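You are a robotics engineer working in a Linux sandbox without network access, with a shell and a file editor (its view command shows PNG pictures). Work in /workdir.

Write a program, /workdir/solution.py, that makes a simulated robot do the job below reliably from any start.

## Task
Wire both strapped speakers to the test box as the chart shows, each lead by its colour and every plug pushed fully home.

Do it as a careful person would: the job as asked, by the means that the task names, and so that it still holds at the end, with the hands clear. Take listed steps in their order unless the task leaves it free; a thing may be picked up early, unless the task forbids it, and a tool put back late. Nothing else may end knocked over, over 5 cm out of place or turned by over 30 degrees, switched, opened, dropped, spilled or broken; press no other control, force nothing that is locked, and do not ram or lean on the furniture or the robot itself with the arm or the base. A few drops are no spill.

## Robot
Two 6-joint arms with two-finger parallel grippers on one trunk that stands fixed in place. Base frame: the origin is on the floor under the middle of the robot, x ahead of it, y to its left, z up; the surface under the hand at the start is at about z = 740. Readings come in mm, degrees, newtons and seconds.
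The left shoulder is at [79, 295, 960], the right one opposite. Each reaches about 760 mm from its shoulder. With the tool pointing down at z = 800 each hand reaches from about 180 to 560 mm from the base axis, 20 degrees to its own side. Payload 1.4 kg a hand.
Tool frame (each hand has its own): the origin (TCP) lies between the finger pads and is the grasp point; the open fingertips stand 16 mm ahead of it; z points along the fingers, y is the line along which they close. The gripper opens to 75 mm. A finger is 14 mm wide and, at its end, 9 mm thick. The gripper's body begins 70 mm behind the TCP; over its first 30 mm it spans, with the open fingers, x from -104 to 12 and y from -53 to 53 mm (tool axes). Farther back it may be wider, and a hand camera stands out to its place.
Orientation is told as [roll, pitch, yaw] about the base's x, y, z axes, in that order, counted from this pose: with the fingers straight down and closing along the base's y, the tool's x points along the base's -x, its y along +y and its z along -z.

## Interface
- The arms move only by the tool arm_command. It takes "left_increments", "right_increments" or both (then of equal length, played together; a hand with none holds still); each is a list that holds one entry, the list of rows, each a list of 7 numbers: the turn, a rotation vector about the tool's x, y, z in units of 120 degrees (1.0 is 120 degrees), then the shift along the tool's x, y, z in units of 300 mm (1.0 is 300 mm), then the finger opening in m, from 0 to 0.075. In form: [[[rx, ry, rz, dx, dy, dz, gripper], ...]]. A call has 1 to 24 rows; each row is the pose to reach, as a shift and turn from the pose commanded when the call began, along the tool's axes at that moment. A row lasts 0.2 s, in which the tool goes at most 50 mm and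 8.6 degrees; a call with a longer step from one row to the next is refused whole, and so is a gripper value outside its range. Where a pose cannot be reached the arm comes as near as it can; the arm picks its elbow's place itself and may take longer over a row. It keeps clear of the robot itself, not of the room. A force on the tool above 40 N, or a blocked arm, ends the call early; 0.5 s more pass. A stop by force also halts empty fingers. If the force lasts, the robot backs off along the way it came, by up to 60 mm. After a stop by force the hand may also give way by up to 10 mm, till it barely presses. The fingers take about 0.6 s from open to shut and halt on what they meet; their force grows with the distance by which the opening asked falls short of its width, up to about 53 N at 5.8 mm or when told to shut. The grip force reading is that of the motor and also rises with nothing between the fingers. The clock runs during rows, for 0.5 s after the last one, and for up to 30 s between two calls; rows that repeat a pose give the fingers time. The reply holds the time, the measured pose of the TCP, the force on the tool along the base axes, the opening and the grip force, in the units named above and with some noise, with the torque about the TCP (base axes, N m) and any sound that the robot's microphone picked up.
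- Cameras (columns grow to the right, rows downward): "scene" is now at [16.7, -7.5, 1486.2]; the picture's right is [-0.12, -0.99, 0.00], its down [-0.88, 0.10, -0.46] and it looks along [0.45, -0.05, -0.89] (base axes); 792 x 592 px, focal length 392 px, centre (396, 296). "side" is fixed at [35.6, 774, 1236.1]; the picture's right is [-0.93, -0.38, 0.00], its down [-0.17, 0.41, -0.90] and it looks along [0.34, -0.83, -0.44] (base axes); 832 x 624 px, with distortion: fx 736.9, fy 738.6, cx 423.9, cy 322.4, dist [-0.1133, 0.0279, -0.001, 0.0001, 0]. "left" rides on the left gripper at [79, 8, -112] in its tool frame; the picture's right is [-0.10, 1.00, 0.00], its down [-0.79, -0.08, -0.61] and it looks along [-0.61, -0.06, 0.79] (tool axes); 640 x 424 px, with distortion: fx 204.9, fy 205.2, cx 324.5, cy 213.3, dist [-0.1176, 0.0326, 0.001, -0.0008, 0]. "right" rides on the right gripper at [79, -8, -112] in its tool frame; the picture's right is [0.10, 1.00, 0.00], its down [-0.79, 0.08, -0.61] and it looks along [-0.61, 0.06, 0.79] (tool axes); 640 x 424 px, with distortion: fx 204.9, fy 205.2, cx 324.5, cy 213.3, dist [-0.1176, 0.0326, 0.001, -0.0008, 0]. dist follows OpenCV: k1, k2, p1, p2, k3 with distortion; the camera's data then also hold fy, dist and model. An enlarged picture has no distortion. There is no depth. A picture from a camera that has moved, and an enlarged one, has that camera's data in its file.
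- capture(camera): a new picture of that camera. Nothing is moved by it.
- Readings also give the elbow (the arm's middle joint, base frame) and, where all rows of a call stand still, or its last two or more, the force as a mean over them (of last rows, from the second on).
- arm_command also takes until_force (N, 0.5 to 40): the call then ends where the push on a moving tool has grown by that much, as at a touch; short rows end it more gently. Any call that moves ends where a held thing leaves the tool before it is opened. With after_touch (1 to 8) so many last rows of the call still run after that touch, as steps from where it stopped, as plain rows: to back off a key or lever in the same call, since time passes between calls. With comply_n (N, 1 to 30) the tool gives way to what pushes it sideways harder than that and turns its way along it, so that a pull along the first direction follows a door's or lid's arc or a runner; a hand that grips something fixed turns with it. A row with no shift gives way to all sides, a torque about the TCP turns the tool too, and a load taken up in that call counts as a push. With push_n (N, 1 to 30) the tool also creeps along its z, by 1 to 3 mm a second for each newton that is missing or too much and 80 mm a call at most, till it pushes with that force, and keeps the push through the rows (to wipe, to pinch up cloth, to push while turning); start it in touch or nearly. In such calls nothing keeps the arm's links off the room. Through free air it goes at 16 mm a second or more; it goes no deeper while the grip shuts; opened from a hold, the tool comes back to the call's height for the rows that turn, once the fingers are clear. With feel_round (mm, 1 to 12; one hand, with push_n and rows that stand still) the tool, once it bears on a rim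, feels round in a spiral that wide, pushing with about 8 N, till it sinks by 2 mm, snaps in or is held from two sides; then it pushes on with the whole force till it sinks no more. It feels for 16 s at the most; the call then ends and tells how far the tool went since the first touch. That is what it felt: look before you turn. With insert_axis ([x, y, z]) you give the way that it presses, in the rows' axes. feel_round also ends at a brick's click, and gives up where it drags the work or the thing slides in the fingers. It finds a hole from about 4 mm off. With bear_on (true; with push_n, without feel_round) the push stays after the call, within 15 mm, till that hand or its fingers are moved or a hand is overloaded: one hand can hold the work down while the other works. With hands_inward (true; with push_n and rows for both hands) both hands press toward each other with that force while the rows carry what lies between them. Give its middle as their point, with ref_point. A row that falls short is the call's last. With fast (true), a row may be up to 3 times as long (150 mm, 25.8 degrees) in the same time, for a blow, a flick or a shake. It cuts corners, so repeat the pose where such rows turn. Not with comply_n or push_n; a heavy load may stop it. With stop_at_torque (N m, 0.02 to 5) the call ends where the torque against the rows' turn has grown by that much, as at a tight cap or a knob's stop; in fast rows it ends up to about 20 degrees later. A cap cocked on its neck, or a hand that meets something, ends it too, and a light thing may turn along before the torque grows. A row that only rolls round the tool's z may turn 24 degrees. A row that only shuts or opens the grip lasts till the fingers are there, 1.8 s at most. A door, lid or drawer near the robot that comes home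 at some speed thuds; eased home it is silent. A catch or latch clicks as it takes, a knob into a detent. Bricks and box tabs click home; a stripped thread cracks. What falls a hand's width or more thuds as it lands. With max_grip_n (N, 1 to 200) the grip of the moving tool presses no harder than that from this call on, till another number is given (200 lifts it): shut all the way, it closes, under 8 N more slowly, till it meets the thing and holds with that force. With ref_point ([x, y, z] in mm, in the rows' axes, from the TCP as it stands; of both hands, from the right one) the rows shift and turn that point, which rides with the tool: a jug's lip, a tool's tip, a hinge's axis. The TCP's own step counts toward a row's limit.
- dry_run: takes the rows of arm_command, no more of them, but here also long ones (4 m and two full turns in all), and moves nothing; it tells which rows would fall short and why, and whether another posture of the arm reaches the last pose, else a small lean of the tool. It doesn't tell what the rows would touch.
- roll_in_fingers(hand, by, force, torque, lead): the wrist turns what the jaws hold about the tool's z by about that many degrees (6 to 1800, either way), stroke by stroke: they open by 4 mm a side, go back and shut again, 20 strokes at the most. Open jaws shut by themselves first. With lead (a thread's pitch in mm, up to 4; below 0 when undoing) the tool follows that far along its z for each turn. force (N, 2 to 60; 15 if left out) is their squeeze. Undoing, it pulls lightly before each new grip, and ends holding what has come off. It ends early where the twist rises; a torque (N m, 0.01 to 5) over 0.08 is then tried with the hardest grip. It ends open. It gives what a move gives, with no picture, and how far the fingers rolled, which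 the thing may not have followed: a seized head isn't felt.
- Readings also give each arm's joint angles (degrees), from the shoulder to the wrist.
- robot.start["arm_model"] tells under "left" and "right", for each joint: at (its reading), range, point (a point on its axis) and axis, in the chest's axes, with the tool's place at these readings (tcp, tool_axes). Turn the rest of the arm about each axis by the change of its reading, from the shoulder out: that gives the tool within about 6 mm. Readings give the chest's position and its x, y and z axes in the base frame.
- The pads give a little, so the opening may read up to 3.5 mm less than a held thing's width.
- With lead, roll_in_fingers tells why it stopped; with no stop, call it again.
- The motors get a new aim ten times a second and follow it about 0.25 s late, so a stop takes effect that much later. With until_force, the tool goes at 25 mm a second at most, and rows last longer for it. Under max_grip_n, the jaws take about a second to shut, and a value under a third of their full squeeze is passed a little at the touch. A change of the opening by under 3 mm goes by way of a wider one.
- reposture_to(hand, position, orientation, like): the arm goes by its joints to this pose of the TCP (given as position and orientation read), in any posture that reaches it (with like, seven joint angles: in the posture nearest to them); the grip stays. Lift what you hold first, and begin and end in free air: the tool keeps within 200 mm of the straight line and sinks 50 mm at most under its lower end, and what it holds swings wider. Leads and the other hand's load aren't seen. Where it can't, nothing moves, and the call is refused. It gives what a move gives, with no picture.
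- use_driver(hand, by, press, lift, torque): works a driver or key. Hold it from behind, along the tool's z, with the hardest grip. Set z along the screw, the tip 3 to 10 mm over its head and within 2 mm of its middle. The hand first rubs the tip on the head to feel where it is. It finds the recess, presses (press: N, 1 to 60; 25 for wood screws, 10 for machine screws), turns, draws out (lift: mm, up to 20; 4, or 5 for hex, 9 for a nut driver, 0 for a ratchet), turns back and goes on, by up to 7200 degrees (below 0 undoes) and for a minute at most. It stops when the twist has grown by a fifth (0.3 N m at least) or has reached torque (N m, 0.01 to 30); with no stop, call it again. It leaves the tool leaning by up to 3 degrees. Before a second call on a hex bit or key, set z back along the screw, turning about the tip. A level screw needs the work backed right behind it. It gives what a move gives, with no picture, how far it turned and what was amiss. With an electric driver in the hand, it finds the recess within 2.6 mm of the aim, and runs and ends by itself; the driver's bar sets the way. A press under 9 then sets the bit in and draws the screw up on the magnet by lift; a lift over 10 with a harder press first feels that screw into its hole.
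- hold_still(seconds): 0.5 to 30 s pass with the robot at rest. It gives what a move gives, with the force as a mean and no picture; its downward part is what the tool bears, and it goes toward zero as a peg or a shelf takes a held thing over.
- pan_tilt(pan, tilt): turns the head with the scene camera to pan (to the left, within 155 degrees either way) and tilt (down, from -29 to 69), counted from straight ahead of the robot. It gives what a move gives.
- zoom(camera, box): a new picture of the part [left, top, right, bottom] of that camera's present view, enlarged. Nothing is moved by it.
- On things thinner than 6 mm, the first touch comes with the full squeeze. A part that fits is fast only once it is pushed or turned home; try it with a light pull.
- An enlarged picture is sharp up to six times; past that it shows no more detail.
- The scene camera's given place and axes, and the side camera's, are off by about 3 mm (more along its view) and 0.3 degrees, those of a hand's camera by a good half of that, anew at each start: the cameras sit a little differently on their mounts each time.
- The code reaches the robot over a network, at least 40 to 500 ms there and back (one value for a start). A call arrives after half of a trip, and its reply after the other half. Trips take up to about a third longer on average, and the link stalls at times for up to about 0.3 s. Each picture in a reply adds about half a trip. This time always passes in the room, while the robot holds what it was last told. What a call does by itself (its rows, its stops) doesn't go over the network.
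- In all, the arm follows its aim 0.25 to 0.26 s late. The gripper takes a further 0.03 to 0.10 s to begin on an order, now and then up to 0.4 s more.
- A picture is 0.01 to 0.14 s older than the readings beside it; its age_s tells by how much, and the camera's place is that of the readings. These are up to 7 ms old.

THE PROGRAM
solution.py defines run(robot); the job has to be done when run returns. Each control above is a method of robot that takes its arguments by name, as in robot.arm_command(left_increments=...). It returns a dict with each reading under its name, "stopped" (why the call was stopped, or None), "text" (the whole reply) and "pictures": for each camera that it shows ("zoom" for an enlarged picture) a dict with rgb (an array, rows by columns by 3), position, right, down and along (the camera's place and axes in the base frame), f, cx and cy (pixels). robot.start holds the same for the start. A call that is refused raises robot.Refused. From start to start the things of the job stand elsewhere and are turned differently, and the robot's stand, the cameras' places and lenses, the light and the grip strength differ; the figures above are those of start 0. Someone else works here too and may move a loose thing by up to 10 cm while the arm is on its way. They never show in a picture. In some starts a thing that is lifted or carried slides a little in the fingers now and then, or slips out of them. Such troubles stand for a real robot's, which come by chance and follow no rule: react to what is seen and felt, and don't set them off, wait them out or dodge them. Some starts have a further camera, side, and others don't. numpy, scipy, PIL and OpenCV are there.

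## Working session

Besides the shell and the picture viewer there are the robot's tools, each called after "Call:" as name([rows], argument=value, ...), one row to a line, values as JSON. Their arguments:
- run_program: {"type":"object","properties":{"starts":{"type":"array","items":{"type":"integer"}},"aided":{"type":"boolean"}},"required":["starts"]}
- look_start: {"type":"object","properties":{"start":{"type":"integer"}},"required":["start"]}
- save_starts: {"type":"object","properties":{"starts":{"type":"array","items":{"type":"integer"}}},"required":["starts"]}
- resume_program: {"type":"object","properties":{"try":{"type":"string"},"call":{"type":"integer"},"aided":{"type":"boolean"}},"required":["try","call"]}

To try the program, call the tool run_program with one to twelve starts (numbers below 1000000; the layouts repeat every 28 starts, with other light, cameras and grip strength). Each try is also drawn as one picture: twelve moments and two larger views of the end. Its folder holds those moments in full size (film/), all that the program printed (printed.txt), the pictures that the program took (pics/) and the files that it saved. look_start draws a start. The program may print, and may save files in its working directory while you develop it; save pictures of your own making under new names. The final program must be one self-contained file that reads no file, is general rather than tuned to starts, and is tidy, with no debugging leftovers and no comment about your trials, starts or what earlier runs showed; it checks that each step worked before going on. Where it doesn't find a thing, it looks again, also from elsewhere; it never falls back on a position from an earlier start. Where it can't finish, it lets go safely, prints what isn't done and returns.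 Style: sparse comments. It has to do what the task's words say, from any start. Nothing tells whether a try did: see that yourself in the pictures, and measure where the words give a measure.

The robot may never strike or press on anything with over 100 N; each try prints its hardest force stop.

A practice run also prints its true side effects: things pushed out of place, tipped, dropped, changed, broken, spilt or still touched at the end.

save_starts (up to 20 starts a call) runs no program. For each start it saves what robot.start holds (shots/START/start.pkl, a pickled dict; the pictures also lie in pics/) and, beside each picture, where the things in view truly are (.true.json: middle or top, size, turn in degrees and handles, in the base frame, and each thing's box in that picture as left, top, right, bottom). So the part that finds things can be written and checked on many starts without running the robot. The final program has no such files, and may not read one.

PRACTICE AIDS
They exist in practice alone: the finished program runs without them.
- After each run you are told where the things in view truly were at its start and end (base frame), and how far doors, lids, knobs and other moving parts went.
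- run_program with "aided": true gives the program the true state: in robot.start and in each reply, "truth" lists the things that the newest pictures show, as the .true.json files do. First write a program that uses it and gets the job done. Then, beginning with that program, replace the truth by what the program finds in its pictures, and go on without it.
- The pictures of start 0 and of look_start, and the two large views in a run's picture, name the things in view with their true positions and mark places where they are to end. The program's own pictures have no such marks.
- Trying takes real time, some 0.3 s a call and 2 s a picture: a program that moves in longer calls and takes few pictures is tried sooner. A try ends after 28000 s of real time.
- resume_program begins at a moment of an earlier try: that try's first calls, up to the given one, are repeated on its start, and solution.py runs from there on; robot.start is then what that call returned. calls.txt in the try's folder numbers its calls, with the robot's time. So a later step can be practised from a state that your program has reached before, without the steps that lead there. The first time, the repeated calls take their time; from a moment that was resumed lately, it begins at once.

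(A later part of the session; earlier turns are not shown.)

View /workdir/viz/a.png

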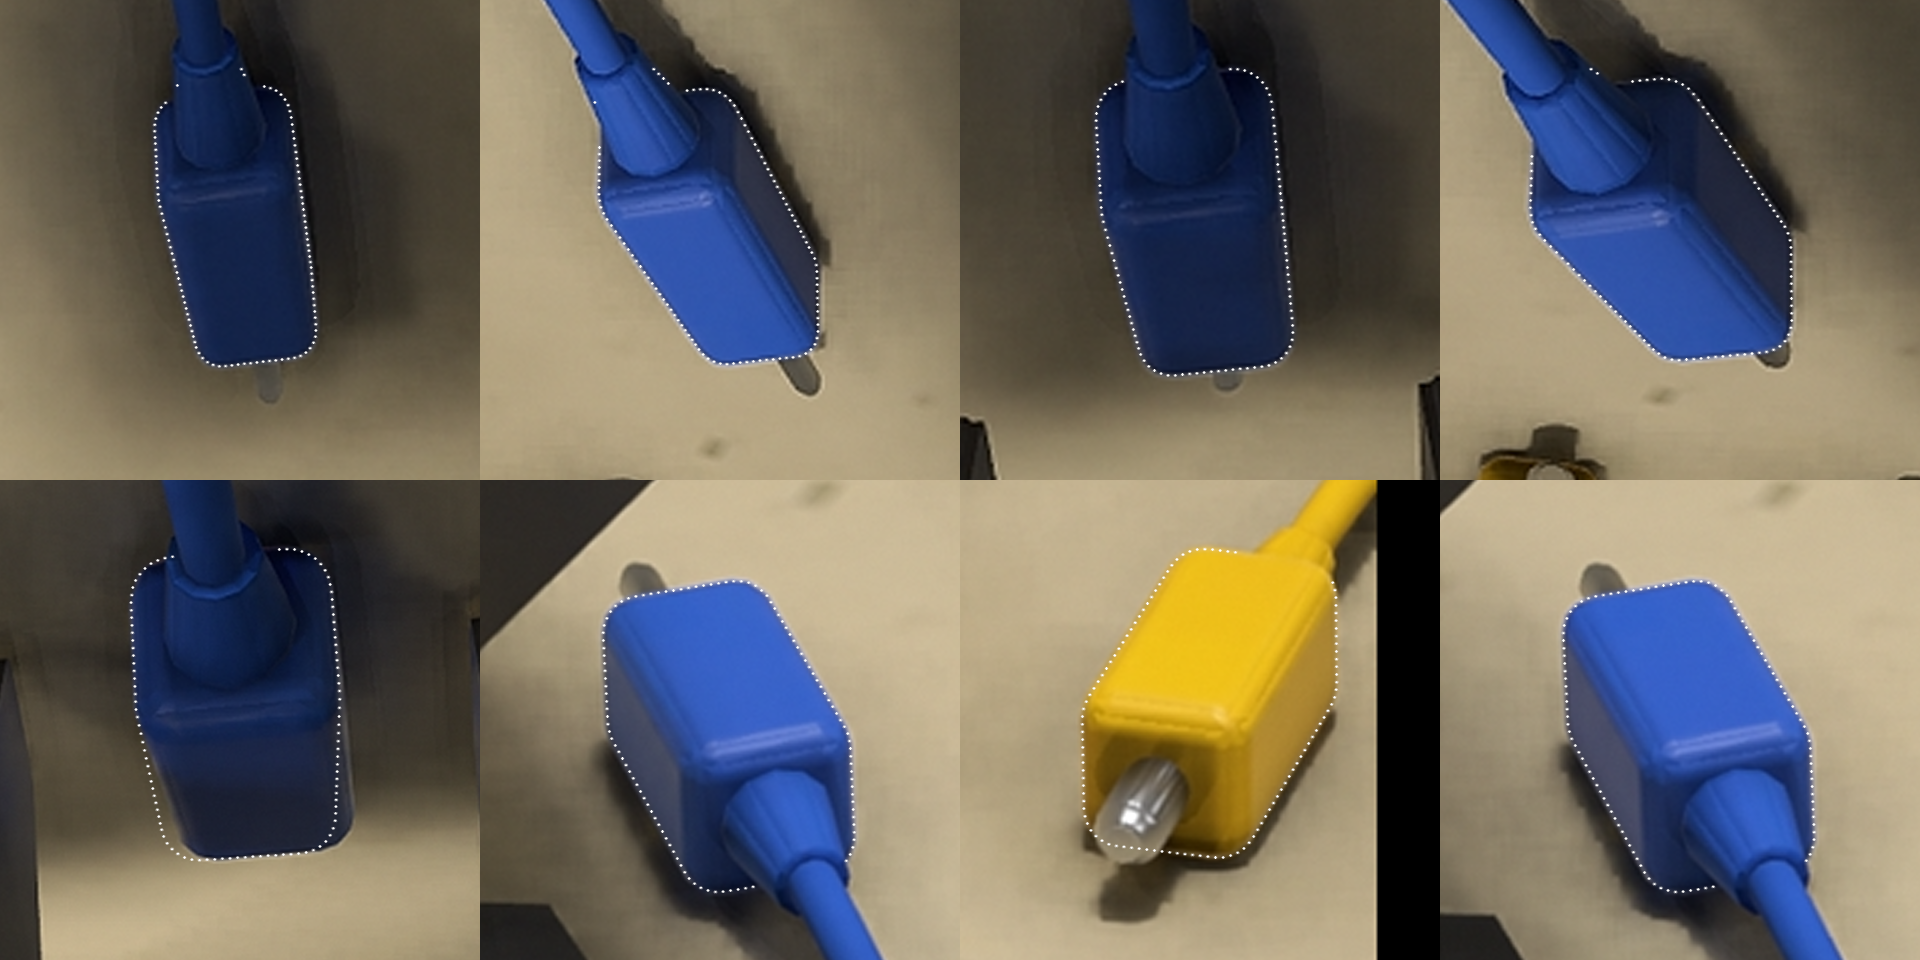

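```bash
cd /workdir && ls && cat src/a_geom.py
```

```text
dv.py
exp
mont.py
pics
runs
shots
show.py
solution.py
src
start0
t1.py
t2.py
t3.py
t4.py
t5.py
t6.py
t7.py
t8.py
viz
"""Wire two speakers to a test box as the chart shows.

Lengths are in mm, angles in degrees, places in the robot's base frame.
"""
import itertools
from dataclasses import dataclass, field

import cv2
import numpy as np
from scipy import ndimage
from scipy.optimize import least_squares
from scipy.spatial import ConvexHull, cKDTree
from scipy.spatial.transform import Rotation

UP = np.array([0.0, 0.0, 1.0])
TOOL_DOWN = np.diag([-1.0, 1.0, -1.0])


# ---------------------------------------------------------------- geometry

def turn(vector):
    return cv2.Rodrigues(np.radians(np.asarray(vector, float)))[0]


def turn_vector(matrix):
    return Rotation.from_matrix(matrix).as_rotvec(degrees=True)


def frame(yaw, rise=0.0, roll=0.0):
    """Axes (ahead, left, up) of a thing that points along yaw and rises by rise."""
    return Rotation.from_euler("ZYX", [yaw, -rise, roll], degrees=True).as_matrix()


def heading(vector):
    return float(np.degrees(np.arctan2(vector[1], vector[0])))


def wrap(angle):
    return (angle + 180.0) % 360.0 - 180.0


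def unit(vector):
    return vector / np.linalg.norm(vector, axis=-1, keepdims=True)


def circle(count):
    angles = np.arange(count) * 2 * np.pi / count
    return np.stack([np.cos(angles), np.sin(angles)], -1)


class Pose:
    """A place p with axes R; a * b chains two poses, a(x) maps points."""

    def __init__(self, p=(0, 0, 0), R=np.eye(3)):
        self.p = np.array(p, float)
        self.R = np.array(R, float)

    def __call__(self, points):
        return np.asarray(points, float) @ self.R.T + self.p

    def __mul__(self, other):
        return Pose(self(other.p), self.R @ other.R)

    def inverse(self):
        return Pose(-self.R.T @ self.p, self.R.T)

    def shifted(self, offset):
        return Pose(self.p + offset, self.R)

    def nudged(self, step):
        """Shifted by step[:3] and turned by step[3:], both along its own axes."""
        return self * Pose(step[:3], turn(step[3:]))

    def toward(self, other, share):
        return Pose(self.p + share * (other.p - self.p),
                    self.R @ turn(share * turn_vector(self.R.T @ other.R)))

    def gap(self, other):
        return np.linalg.norm(other.p - self.p), np.linalg.norm(turn_vector(self.R.T @ other.R))


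class View:
    """A picture with its camera model."""

    def __init__(self, data):
        self.rgb = np.asarray(data["rgb"], np.float32)
        self.size = np.array(self.rgb.shape[1::-1], float)
        axes = np.stack([data["right"], data["down"], data["along"]], 1)
        self.pose = Pose(data["position"], Rotation.from_matrix(axes).as_matrix())
        self.f = np.array([data["f"], data.get("fy", data["f"])], float)
        self.c = np.array([data["cx"], data["cy"]], float)
        self.dist = data.get("dist")

    def project(self, points):
        local = (np.asarray(points, float) - self.pose.p) @ self.pose.R
        n = local[..., :2] / np.maximum(local[..., 2:], 1e-3)
        if self.dist is not None:
            k1, k2, p1, p2, k3 = self.dist
            u, v = n[..., 0], n[..., 1]
            r = np.minimum(u * u + v * v, 25.0)
            gain = 1 + r * (k1 + r * (k2 + r * k3))
            n = np.stack([u * gain + 2 * p1 * u * v + p2 * (r + 2 * u * u),
                          v * gain + p1 * (r + 2 * v * v) + 2 * p2 * u * v], -1)
        return n * self.f + self.c

    def inside(self, pixels, margin=0.0):
        return np.all((pixels >= margin) & (pixels <= self.size - 1 - margin), -1)

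    def box_around(self, points):
        pixels = self.project(points)
        low, high = np.maximum(pixels.min(0), 0), np.minimum(pixels.max(0), self.size)
        return [int(round(v)) for v in (*low, *high)]

    def box_at(self, point, times):
        half = self.size / times / 2
        middle = np.clip(self.project(point), half, self.size - half)
        return [int(round(v)) for v in (*(middle - half), *(middle + half))]


def sample(image, pixels):
    """Bilinear values of an image at pixels of any shape."""
    flat = np.clip(pixels, -10, 5000).astype(np.float32).reshape(-1, 2)
    padded = np.resize(flat, (-(-len(flat) // 512), 512, 2))
    values = cv2.remap(image, padded, None, cv2.INTER_LINEAR, borderMode=cv2.BORDER_REPLICATE)
    tail = image.shape[2:]
    return values.reshape(-1, *tail)[:len(flat)].reshape(pixels.shape[:-1] + tail)


def grid(first, second, third):
    return np.squeeze(np.stack(np.meshgrid(first, second, third, indexing="ij"), -1).astype(float))
```

```bash
cd /workdir && cat src/b_bench.py src/c_plug.py
```

```text
# ---------------------------------------------------------------- sockets

TABLE_Z = 740.0
SOCKET_HEIGHT = 45.0
DISC_RADIUS = 8.0
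SOCKETS = ["teal AUX", "teal DC IN", "LOW", "MID", "HIGH", "5 V", "9 V", "12 V",
           "black AUX", "black DC IN"]
BOX_SOCKETS = np.array([120.0, 75.0, 30.0, -30.0, -75.0, -120.0])
DISC_SIGN = np.array([1, 1, -1, -1, -1, -1, -1, -1, 1, 1])


def disc_contrast(view, centres, axes, rank=2):
    """How well each centre fits a light (first result) or a dark socket disc."""
    grey = view.rgb.mean(2)
    ring = circle(12) @ axes[:, 1:].T
    inner = sample(grey, view.project(centres[..., None, :] + 5.8 * ring))
    outer = sample(grey, view.project(centres[..., None, :] + 10.2 * ring))
    contrast = np.sort((inner - outer) / (inner + outer + 8), -1)
    seen = view.inside(view.project(centres), 3)
    return {1: np.clip(contrast[..., rank], 0, 0.2) * seen,
            -1: np.clip(-contrast[..., -1 - rank], 0, 0.2) * seen}


def fit_disc(view, centre, axes, sign, reach=2.5, least=0.6):
    """Centre and radius of a socket's disc in the given plane, from its rim."""
    grey = cv2.GaussianBlur(view.rgb.mean(2), (0, 0), 0.7)
    spokes = circle(48)
    shape = np.array([0, 0, DISC_RADIUS, 0, 0], float)
    basis = np.c_[spokes, np.ones(48), spokes[:, 0] ** 2 - spokes[:, 1] ** 2, 2 * spokes.prod(1)]
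    for span in (reach, 1.3):
        centre = centre + axes[:, 1:] @ shape[:2]
        shape[:2] = 0
        radii = (basis @ shape)[:, None] + np.arange(-span, span + 0.01, 0.1)
        pixels = view.project(centre + (radii[..., None] * spokes[:, None]) @ axes[:, 1:].T)
        profile = sample(grey, pixels)
        slope = -sign * ndimage.gaussian_filter1d(profile, 2.0, axis=1, order=1)
        best = slope.argmax(1)
        near = np.abs(np.arange(radii.shape[1]) - best[:, None]) <= 5
        weight = np.maximum(slope - 0.5 * slope.max(1, keepdims=True), 1e-6) * near
        found = (weight * radii).sum(1) / weight.sum(1)
        strength = slope.max(1) / (profile.mean(1) + 5)
        usable = (strength > max(0.012, 0.4 * np.percentile(strength, 75))) & view.inside(pixels).all(1)
        usable &= (best > 0) & (best < radii.shape[1] - 1)
        if usable.mean() < least:
            return None
        prior = np.diag([0, 0, 0.1, 0.15, 0.15])
        shape = np.array([0, 0, DISC_RADIUS, 0, 0], float)
        for scale in (2.0, 1.0, 0.5, 0.3, 0.2, 0.2):
            trust = usable / (1 + ((found - basis @ shape) / scale) ** 2)
            shape = np.linalg.lstsq(np.r_[basis * trust[:, None], prior],
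                                    np.r_[found * trust, prior[:, 2] * DISC_RADIUS], rcond=None)[0]
    share = np.mean(usable & (np.abs(found - basis @ shape) < 0.3))
    if share < least or abs(shape[2] / DISC_RADIUS - 1) > 0.2:
        return None
    return centre + axes[:, 1:] @ shape[:2], shape[2] + shape[3]


@dataclass
class Bench:
    """The row of devices: origin amid the box's sockets, x into their fronts."""
    pose: Pose
    along: np.ndarray

    def socket(self, index):
        return self.pose([0, self.along[index], 0])

    def sockets(self):
        return self.pose(np.outer(self.along, [0, 1, 0]))


def find_bench(view):
    """Find the box by its row of six dark discs, then a pair of light ones on each side."""
    level = TABLE_Z + SOCKET_HEIGHT
    xs, ys = np.arange(380.0, 660.0), np.arange(-520.0, 521.0)
    score = disc_contrast(view, grid(xs, ys, level), np.eye(3), rank=3)
    score = {sign: ndimage.maximum_filter(s, 3) + s for sign, s in score.items()}
    best = (0.0,)
    for yaw in np.arange(-20, 20.1, 0.5):
        steps = np.outer(BOX_SOCKETS, frame(yaw)[:2, 1]).round().astype(int)
        total = sum(np.roll(score[-1], -step, (0, 1)) for step in steps)
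        if total.max() > best[0]:
            best = (total.max(), yaw, np.unravel_index(total.argmax(), total.shape))
    if best[0] < 0.7:
        return None
    pose = Pose([xs[best[2][0]], ys[best[2][1]], level], frame(best[1]))
    light = ndimage.maximum_filter(score[1], (9, 1))
    pairs = []
    for side in (1, -1):
        offsets = side * np.arange(170.0, 420.0)
        places = pose(np.outer(offsets, [0, 1, 0]))
        line = sample(light.astype(np.float32), np.c_[places[:, 1] - ys[0], places[:, 0] - xs[0]])
        line = ndimage.uniform_filter1d(line, 3)
        value, start, gap = max((np.sqrt(line[i] * line[i + gap]), i, gap)
                                for gap in range(48, 70) for i in range(len(line) - gap))
        if value < 0.06:
            return None
        pairs.append(sorted(offsets[[start, start + gap]], reverse=True))
    return Bench(pose, np.r_[pairs[0], BOX_SOCKETS, pairs[1]])


def refine_bench(bench, views):
    """Fit the row to the discs' rims in enlarged pictures."""
    found = {}
    for view, index in itertools.product(views, range(len(SOCKETS))):
        guess = bench.socket(index)
        if index in found or not view.inside(view.project(guess), 25):
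            continue
        near = guess + grid(0, np.arange(-6, 6.1), np.arange(-9, 9.1)).reshape(-1, 3) @ bench.pose.R.T
        score = disc_contrast(view, near, bench.pose.R)[DISC_SIGN[index]]
        if score.max() < 0.03:
            continue
        disc = fit_disc(view, np.average(near, 0, score ** 4), bench.pose.R, DISC_SIGN[index])
        if disc:
            ray = disc[0] - view.pose.p
            found[index] = view.pose.p + ray * (guess[2] - view.pose.p[2]) / ray[2]
    box = [i for i in found if DISC_SIGN[i] < 0]
    if len(box) < 3 or len(found) < 7:
        return None
    points = np.array(list(found.values()))
    slope, offset = np.polyfit(points[:, 1], points[:, 0], 1)
    pose = Pose([offset, 0, points[0, 2]], frame(-np.degrees(np.arctan(slope))))
    places = {i: pose.inverse()(p)[1] for i, p in found.items()}
    scale, middle = np.polyfit(bench.along[box], [places[i] for i in box], 1)
    along = bench.along.copy()
    for i in set(found) - set(box):
        along[i] = (places[i] - middle) / scale
    return Bench(Pose(pose([0, middle, 0]), pose.R), along)


def match_sockets(view, bench, reach):
    """Pixels and apparent sizes of the sockets in a hand's picture, whose pose is off by up to reach."""
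    ys, zs = np.arange(-420.0, 420.0, 1.5), np.arange(-reach - 15.0, reach + 15.1, 1.5)
    plane = grid(0, ys, zs)
    score = disc_contrast(view, bench.pose(plane), bench.pose.R)
    peaks = []
    for sign, values in score.items():
        labels, count = ndimage.label(ndimage.binary_dilation(values > 0.05))
        peaks += [(sign, *plane[tuple(np.round(c).astype(int))][1:])
                  for c in ndimage.center_of_mass(values ** 2, labels, range(1, count + 1))]
    discs = [(sign, fit_disc(view, bench.pose([0, y, z]), bench.pose.R, sign)) for sign, y, z in peaks[:40]]
    discs = [(sign, *disc) for sign, disc in discs if disc]
    if not discs:
        return []
    signs = np.array([d[0] for d in discs])
    places = bench.pose.inverse()(np.array([d[1] for d in discs]))[:, 1:]
    foot = bench.pose.inverse()(view.pose.p)
    slack = reach * (1 + ((bench.along - foot[1]) / foot[0]) ** 2 * 0.6)
    offsets = places[None] - np.c_[bench.along, np.zeros(len(SOCKETS))][:, None]
    allowed = (DISC_SIGN[:, None] == signs) & (np.linalg.norm(offsets, axis=2) < slack[:, None])
    candidates = list(zip(*np.nonzero(allowed)))

    # To first order a wrong camera pose bends the row like this; keep the largest set that agrees.
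    u = (bench.along - foot[1]) / foot[0]
    zero = np.zeros_like(u)
    bend = np.stack([np.c_[u ** 0, zero, 0.7 * u, zero, 0.7 * u * u],
                     np.c_[zero, u ** 0, zero, 0.7 * u, zero]], 1) * reach / 2
    best = (-np.inf, [])
    for seed in itertools.chain(itertools.combinations(candidates, 1), itertools.combinations(candidates, 2)):
        chosen = list(seed)
        if len({i for i, _ in chosen}) < len(chosen) or len({j for _, j in chosen}) < len(chosen):
            continue
        while True:
            rows = np.concatenate([bend[i] / (1 + u[i] ** 2) for i, _ in chosen])
            seen = np.concatenate([offsets[i, j] / (1 + u[i] ** 2) for i, j in chosen])
            spread = np.linalg.inv(rows.T @ rows + np.eye(5))
            state = spread @ rows.T @ seen
            cost = np.sum((rows @ state - seen) ** 2) + state @ state
            best = max(best, (10 * len(chosen) - cost, list(chosen)))
            misses = []
            for i, j in candidates:
                if all(i != a and j != b for a, b in chosen):
                    miss = offsets[i, j] - bend[i] @ state
                    room = bend[i] @ spread @ bend[i].T + np.eye(2) * (1 + u[i] ** 2) ** 2
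                    misses.append((miss @ np.linalg.solve(room, miss), i, j))
            if not misses or min(misses)[0] > 10:
                break
            chosen.append(min(misses)[1:])
    return [(i, view.project(discs[j][1]), discs[j][2]) for i, j in best[1]]


# ---------------------------------------------------------------- plugs

# Hue, its tolerance and the least saturation of each lead's colour.
COLOURS = {"red": (3, 13, 0.45), "yellow": (46, 9, 0.58), "green": (130, 28, 0.34), "blue": (223, 16, 0.42)}
BODY = np.array([13.0, 7.0, 7.0])
BODY_ROUNDING = 2.0
SLEEVE = [(-13.0, 4.5), (-25.0, 3.0)]
PIN_LENGTH = {"audio": 14.0, "power": 10.0}


def colour_mask(rgb, colour):
    hue, tolerance, saturation = COLOURS[colour]
    hsv = cv2.cvtColor(np.asarray(rgb, np.float32).reshape(-1, 1, 3), cv2.COLOR_RGB2HSV).reshape(rgb.shape)
    return ((np.abs(wrap(hsv[..., 0] - hue)) < tolerance) & (hsv[..., 1] > saturation)
            & (hsv[..., 1] * hsv[..., 2] > 12))


def plug_parts():
    """Surface points of a plug's body and of the sleeve behind it; x runs toward the pin."""
    steps = np.radians(np.arange(0, 91, 15))
    corner = np.array([[np.cos(a), np.sin(a) * np.cos(b), np.sin(a) * np.sin(b)] for a in steps for b in steps])
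    corner = BODY - BODY_ROUNDING + BODY_ROUNDING * corner
    body = np.concatenate([corner * signs for signs in itertools.product((1, -1), repeat=3)])
    return body, np.concatenate([np.c_[np.full(20, x), r * circle(20)] for x, r in SLEEVE])


PLUG_PARTS = plug_parts()


def plug_outline(view, pose):
    """Points of the plug that lie on its outline in the view, with the outline's normals."""
    hulls = [ConvexHull(view.project(pose(part))) for part in PLUG_PARTS]
    points, normals = [], []
    for part, hull, other in zip(PLUG_PARTS, hulls, hulls[::-1]):
        loop = np.r_[hull.vertices, hull.vertices[0]]
        run = np.r_[0, np.cumsum(np.linalg.norm(np.diff(hull.points[loop], axis=0), axis=1))]
        at = np.arange(0, run[-1] - 1e-6, hulls[0].area / 120)
        edge = np.searchsorted(run, at, "right") - 1
        share = ((at - run[edge]) / (run[edge + 1] - run[edge]))[:, None]
        places = part[loop[edge]] * (1 - share) + part[loop[edge + 1]] * share
        along = unit(hull.points[loop[edge + 1]] - hull.points[loop[edge]])
        outside = (view.project(pose(places)) @ other.equations[:, :2].T + other.equations[:, 2]).max(1)
        keep = (outside > hulls[0].area / 100) & (places[:, 0] > SLEEVE[1][0] + 0.5)
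        points.append(places[keep])
        normals.append(np.c_[along[:, 1], -along[:, 0]][keep])
    return np.concatenate(points), np.concatenate(normals)


def outline_edges(view, colour, pixels, normals, reach):
    """How far out along each normal the colour ends; nan where it doesn't end nearby."""
    steps = np.arange(-reach - 3, reach + 3.01, 0.5)
    lines = pixels[:, None] + steps[:, None] * normals[:, None]
    side = normals[:, None, ::-1] * [1, -1]
    profile = np.mean([sample(view.rgb, lines + k * side) for k in (-1, 0, 1)], 0)
    mask = colour_mask(profile, colour) & view.inside(lines)
    ends = mask[:, 3:-4] & mask[:, :-7] & ~mask[:, 4:-3] & ~mask[:, 7:] & view.inside(lines[:, 7:])
    middle = (steps[3:-4] + steps[4:-3]) / 2
    first = middle[np.where(ends, np.abs(middle), np.inf).argmin(1)]
    change = np.diff(profile, axis=1)
    change = np.linalg.norm(change - 0.7 * change.mean(2, keepdims=True), axis=2) ** 2 + 1e-6
    between = (steps[1:] + steps[:-1]) / 2
    for _ in range(2):
        weight = change * np.exp(-0.5 * ((between - first[:, None]) / 1.5) ** 2)
        first = (weight * between).sum(1) / weight.sum(1)
    return np.where(ends.any(1), first, np.nan)


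def fit_plug(view, colour, start, prior, spread, reach=4.0):
    """Fit a plug's outline. spread says how far each of its six freedoms may lie from prior.

    Returns the pose and the share of the outline that was found in place.
    """
    pose = start
    per_mm = view.f[0] / ((pose.p - view.pose.p) @ view.pose.R[:, 2])
    floor = max(0.6, 0.12 * per_mm)
    for span in reach * per_mm * np.array([1, 1, 0.6, 0.4, 0.25, 0.15, 0.1, 0.1]):
        points, normals = plug_outline(view, pose)
        pixels = view.project(pose(points))
        offsets = outline_edges(view, colour, pixels, normals, max(span, 2.0))
        found = np.isfinite(offsets)
        if found.sum() < 15:
            return pose, 0.0
        slopes = np.stack([((view.project(pose.nudged(0.05 * e)(points)) - pixels) * normals).sum(1) / 0.05
                           for e in np.eye(6)], 1)[found]
        away = np.r_[(prior.p - pose.p) @ pose.R, turn_vector(pose.R.T @ prior.R)]
        scale = max(span / 3, floor)
        step = np.zeros(6)
        for _ in range(4):
            trust = 1 / np.sqrt(1 + ((offsets[found] - slopes @ step) / scale) ** 2) / (2 * scale)
            step = np.linalg.lstsq(np.r_[slopes * trust[:, None], np.diag(1 / np.array(spread))],
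                                   np.r_[offsets[found] * trust, away / spread], rcond=None)[0]
        pose = pose.nudged(step)
    return pose, np.sum(np.abs(offsets[found] - slopes @ step) < 2.2 * floor) / len(points)


def plug_likeness(view, mask, centres, axes):
    """How like a plug the mask looks at each centre, from 0 to 1."""
    def share(points):
        return sample(mask, view.project(centres[..., None, :] + points @ axes.T)).mean(-1)

    sight = unit((centres.reshape(-1, 3).mean(0) - view.pose.p) @ axes)
    across = np.linalg.svd(sight[None])[2][1:]
    flat = PLUG_PARTS[0] @ across.T
    hull = ConvexHull(flat)
    rays = circle(20) @ np.linalg.cholesky(np.cov(flat.T)).T
    rim = rays * (-hull.equations[:, 2] / np.maximum(rays @ hull.equations[:, :2].T, 1e-9)).min(1)[:, None]
    body = share(np.r_[rim - 1.8 * unit(rim), 0.4 * rim[::4]] @ across)
    around = share((rim + 2.2 * unit(rim)) @ across)
    sleeve = share(np.r_[grid([-16, -19, -22], [-2, 2], 0).reshape(-1, 3), grid([-25, -28, -31], 0, 0)])
    return body ** 2 * (1 - 0.7 * around) * (0.3 + 0.7 * sleeve)


def lying_plugs(view, colour, xs, ys, yaws=range(0, 360, 10)):
    """Poses of the plugs of one colour on the table, the likeliest first."""
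    mask = colour_mask(cv2.GaussianBlur(view.rgb, (0, 0), 0.6), colour).astype(np.float32)
    plane = grid(xs, ys, TABLE_Z + BODY[2])
    pixels = view.project(plane)
    above = ((sample(mask, pixels) > 0.5) & view.inside(pixels)).astype(np.uint8)
    depth = cv2.distanceTransform(np.pad(above, 1), cv2.DIST_L2, 5)[1:-1, 1:-1]
    cores = (depth > 5.0) & (depth >= ndimage.maximum_filter(depth, 9) - 1.0)
    labels, count = ndimage.label(ndimage.binary_dilation(cores, iterations=2))
    plugs = []
    for label in range(1, min(count, 12) + 1):
        centres = plane[ndimage.binary_dilation(labels == label, iterations=2)]
        centres = centres[::1 + len(centres) // 400]
        scores = np.array([plug_likeness(view, mask, centres, frame(yaw)) for yaw in yaws])
        for _ in range(2):
            way, place = np.unravel_index(scores.argmax(), scores.shape)
            if scores[way, place] > 0.5:
                plugs.append((scores[way, place], Pose(centres[place], frame(yaws[way]))))
            scores[:, np.linalg.norm(centres - centres[place], axis=1) < 13] = 0
    kept = []
    for score, pose in sorted(plugs, key=lambda plug: -plug[0]):
        if all(np.linalg.norm(pose.p - other.p) > 13 for _, other in kept):
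            kept.append((score, pose))
    return kept
```

```bash
cd /workdir && cat exp/base.py exp/e4.py dv.py show.py mont.py; ls exp runs
```

```text
import time, pickle, os
import numpy as np, cv2
from scipy.spatial.transform import Rotation as Rot
R0=np.diag([-1.,1,-1])
def rot_of(rpy): return Rot.from_euler('xyz',rpy,degrees=True).as_matrix()@R0
def rpy_of(R): return Rot.from_matrix(R@R0).as_euler('xyz',degrees=True)
def tool(yaw,tilt,roll=0):
    return Rot.from_euler('ZYX',[yaw,-tilt,roll],degrees=True).as_matrix()@R0
class Kin:
    def __init__(s,m,chest):
        keep=[0,1,3,4,5,6]
        s.at=np.array(m['at'])[keep]; s.rng=np.array(m['range'])[keep]
        s.pt=np.array(m['point'])[keep]+chest; s.ax=np.array(m['axis'],float)[keep]
        s.ax/=np.linalg.norm(s.ax,axis=1)[:,None]
        s.tcp=np.array(m['tcp'])+chest; s.R=Rot.from_matrix(np.array(m['tool_axes']).T).as_matrix()
    def fk(s,q):
        R=np.eye(3);t=np.zeros(3);P=[];A=[]
        for i in range(6):
            P.append(R@s.pt[i]+t);A.append(R@s.ax[i])
            Q=cv2.Rodrigues(s.ax[i]*np.radians(q[i]-s.at[i]))[0]
            t=t+R@(s.pt[i]-Q@s.pt[i]);R=R@Q
        return R@s.tcp+t,R@s.R,np.array(P),np.array(A)
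    def ik(s,p,R,q=None):
        q=np.array(s.at if q is None else q,float)
        for _ in range(60):
            c,C,P,A=s.fk(q)
            e=np.r_[p-c,200*cv2.Rodrigues(R@C.T)[0].ravel()]
            if np.linalg.norm(e)<0.05: break
            J=np.vstack([np.cross(A,c-P).T,200*A.T])
            d=np.degrees(np.linalg.solve(J.T@J+100*np.eye(6),J.T@e))
            d*=min(1,25/max(1e-9,np.abs(d).max()))
            q=np.clip(q+d,s.rng[:,0],s.rng[:,1])
        return q,np.linalg.norm(e)
class X:
    def __init__(s,robot):
        s.r=robot; s.last=dict(robot.start); s.cmd={}; s.grip={}; s.log=[]
        for h in('left','right'):
            s.cmd[h]=s.pose(h); s.grip[h]=0.075
    def pose(s,h): return np.array(s.last[h+'_position'],float),rot_of(s.last[h+'_orientation'])
    def call(s,name,**k):
        t=time.time()
        o=getattr(s.r,name)(**k)
        for kk,v in o.items(): s.last[kk]=v
        s.dt=time.time()-t
        return o
    def rows(s,h,p,R,g=None,step=40,ang=7,hold=0):
        p0,Q=s.cmd[h]; g=s.grip[h] if g is None else g
        d=Q.T@(np.array(p)-p0); w=Rot.from_matrix(Q.T@R).as_rotvec(degrees=True)
        n=int(max(1,np.ceil(np.linalg.norm(d)/step),np.ceil(np.linalg.norm(w)/ang)))
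        rows=[[*(w*k/n/120),*(d*k/n/300),g] for k in range(1,n+1)]
        rows+= [rows[-1]]*hold
        s.cmd[h]=(np.array(p,float),R); s.grip[h]=g
        return [[float(x) for x in r] for r in rows]
    def move(s,h,p,R,g=None,step=40,ang=7,hold=0,**k):
        o=s.call('arm_command',**{h+'_increments':[s.rows(h,p,R,g,step,ang,hold)]},**k)
        s.show(h,o); return o
    def show(s,h,o):
        p,R=s.pose(h)
        print(h,'t',o['time_s'],'p',p,'err',np.round(p-s.cmd[h][0],1),'rerr',np.round(Rot.from_matrix(R@s.cmd[h][1].T).as_rotvec(degrees=True),1),'F',o[h+'_ft_force'],'w',o[h+'_width'],'q',o[h+'_joint angles'],o['stopped'],list(o.get('pictures',{})),'%.1fs'%s.dt)
    def pic(s,name,cam,box=None):
        o=s.call('capture',camera=cam) if box is None else s.call('zoom',camera=cam,box=[int(b) for b in box])
        p=o['pictures'][cam if box is None else 'zoom']
        s.log.append((name,cam,box,p,{k:v for k,v in s.last.items() if k!='pictures'}))
        print('pic',name,p['rgb'].shape,p['f'],p['cx'],p['cy'],'%.1fs'%s.dt)
        return p
    def save(s): pickle.dump(s.log,open('log.pkl','wb'))
def proj(p,X):
    d=np.asarray(X,float)-p['position']; z=d@p['along']; u=d@p['right']/z; v=d@p['down']/z
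    if p.get('dist') is not None:
        k1,k2,p1,p2,k3=p['dist']; r=u*u+v*v; g=1+k1*r+k2*r*r+k3*r**3
        u,v=u*g+2*p1*u*v+p2*(r+2*u*u),v*g+p1*(r+2*v*v)+2*p2*u*v
    return np.stack([p['cx']+p['f']*u,p['cy']+p.get('fy',p['f'])*v],-1)
def ray(p,uv):
    uv=np.asarray(uv,float)
    n=np.stack([(uv[...,0]-p['cx'])/p['f'],(uv[...,1]-p['cy'])/p.get('fy',p['f'])],-1)
    if p.get('dist') is not None:
        n=cv2.undistortPoints(n.reshape(-1,1,2),np.eye(3),np.array(p['dist'])).reshape(n.shape)
    return n[...,:1]*p['right']+n[...,1:]*p['down']+p['along']
def hit(p,uv,n,c):
    d=ray(p,uv); n=np.array(n,float)
    return p['position']+d*((c-p['position']@n)/(d@n))[...,None]
def boxat(p,X,zoom):
    H,W=p['rgb'].shape[:2]; c=proj(p,X); w,h=W/zoom/2,H/zoom/2
    c=np.clip(c,[w,h],[W-w,H-h])
    return [c[0]-w,c[1]-h,c[0]+w,c[1]+h]
def boxof(p,Xs):
    H,W=p['rgb'].shape[:2]; c=proj(p,np.array(Xs)); a=np.maximum(c.min(0),0); b=np.minimum(c.max(0),[W,H])
    return [a[0],a[1],b[0],b[1]]
import sys
LOG=open('log.txt','w') if os.path.exists('.link') else sys.stdout
_print=print
def print(*a): _print(*a,file=LOG,flush=True)
def settle(x,h,P,R,n=3,g=None):
    P=np.array(P,float)
    x.move(h,P,R,g)
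    for i in range(n):
        p,Q=x.pose(h); c,C=x.cmd[h]
        x.move(h,c+P-p,R@Q.T@C)
def run(robot):
    x=X(robot); h='left'
    try:
        x.call('arm_command',right_increments=[x.rows('right',[250,-450,1020],tool(0,0))[:24]])
        C=np.array([427,89,747.]); yaw=np.degrees(np.arctan2(89-107,427-411)); yaw=-50
        R=tool(yaw,35); a=np.array([np.cos(np.radians(yaw)),np.sin(np.radians(yaw)),0])
        G=np.array([0,0,9.])
        off=np.zeros(3)
        for hz in (70,30):
            settle(x,h,C+off-R@G-3*a+[0,0,hz],R,1,g=0.034)
            f=x.pic('h',h)
            z=x.pic('hz',h,boxat(f,C+off,3))
            im=z['rgb'].astype(float); m=(im[...,2]>1.5*im[...,0]+10).astype(np.uint8)
            m=cv2.morphologyEx(m,cv2.MORPH_OPEN,cv2.getStructuringElement(cv2.MORPH_ELLIPSE,(35,35)))
            n,l,st,ce=cv2.connectedComponentsWithStats(m); ce=ce[1:]
            c=ce[np.argmin(np.linalg.norm(ce-proj(z,C+off),axis=1))]
            off=hit(z,c,[0,0,1],747)-C; print(off)
        P=C+off-R@G-3*a
        for dz in (10,5,0,-3,-6,-9):
            p,Q=x.pose(h); c,Cm=x.cmd[h]
            x.move(h,np.r_[c[:2],P[2]+dz-4],Cm)
        z=x.pic('touch',h,boxat(f,f['position']+(R@np.array([-79,-8,121.])),5))
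        zb=x.log[-1][2]
        x.pic('side','side',boxat(robot.start['pictures']['side'],C,6))
        o=x.move(h,*x.cmd[h],g=0,hold=4); print(o['text'])
        x.pic('grip',h,zb)
        x.pic('side','side',boxat(robot.start['pictures']['side'],C,6))
        x.move(h,x.cmd[h][0]+[0,0,60],x.cmd[h][1])
        x.pic('lift',h,zb)
        settle(x,h,[450,100,790],tool(0,35),2)
        x.pic('front',h); x.pic('frontz',h,zb); print(x.last['truth'])
        x.pic('side','side',boxat(robot.start['pictures']['side'],[450,100,800],4))
        x.pic('side','side')
    finally: x.save()
import glob as _g
for _f in sorted(_g.glob('/workdir/src/[a-y]_*.py')): exec(compile(open(_f).read(),_f,'exec'))
import pickle,glob,time,sys,os,json
from mont import mont,lab
np.set_printoptions(precision=2,suppress=True,linewidth=200)
def drawplug(v,pose,colour=None,size=300):
    pts,n=plug_outline(v,pose); px=v.project(pose(pts)); c=px.mean(0); r=np.abs(px-c).max()*1.4; k=size/2/r
    im=cv2.warpAffine(v.rgb[:,:,::-1].astype(np.uint8),np.array([[k,0,size/2-k*c[0]],[0,k,size/2-k*c[1]]]),(size,size),flags=cv2.INTER_CUBIC)
    for q in (px-c)*k+size/2: cv2.circle(im,tuple(int(round(a*16)) for a in q),12,(255,255,255),-1,cv2.LINE_AA,4)
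    return im
if os.path.exists('viz/a.png'): os.remove('viz/a.png')
from mont import *
import glob
import os
if os.path.exists("viz/a.png"): os.remove("viz/a.png")
run=sys.argv[1] if sys.argv[1]!='-' else sorted(glob.glob('runs/*'))[-1]
L=pickle.load(open(run+'/log.pkl','rb'))
sel=eval(sys.argv[2]) if len(sys.argv)>2 else range(len(L))
cols=int(sys.argv[3]) if len(sys.argv)>3 else 3
w=int(sys.argv[4]) if len(sys.argv)>4 else 640
cv2.imwrite('viz/a.png',mont([lab(L[i][3]['rgb'][:,:,::-1],f'{i} {L[i][0]}') for i in sel],cols,w))
import sys, cv2, numpy as np, pickle
def mont(ims, cols, w=None):
    if w: ims=[cv2.resize(i,(w,int(i.shape[0]*w/i.shape[1])),interpolation=cv2.INTER_AREA if w<i.shape[1] else cv2.INTER_CUBIC) for i in ims]
    H=max(i.shape[0] for i in ims);W=max(i.shape[1] for i in ims)
    rows=(len(ims)+cols-1)//cols
    out=np.zeros((H*rows,W*cols,3),np.uint8)
    for k,i in enumerate(ims):
        out[k//cols*H:k//cols*H+i.shape[0],k%cols*W:k%cols*W+i.shape[1]]=i
    return out
def lab(i,t):
    i=i.copy();cv2.putText(i,str(t),(5,20),0,0.6,(0,255,255),2);return i
exp:
base.py
e1.py
e2.py
e3.py
e4.py
e5.py
reach.py

runs:
003_start0
004_start1
004_start13
004_start17
004_start19
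004_start21
004_start23
004_start26
004_start3
004_start4
004_start5
004_start7
004_start8
005_start0
006_start0
007_start0
008_start0
008_start4
008_start7
```

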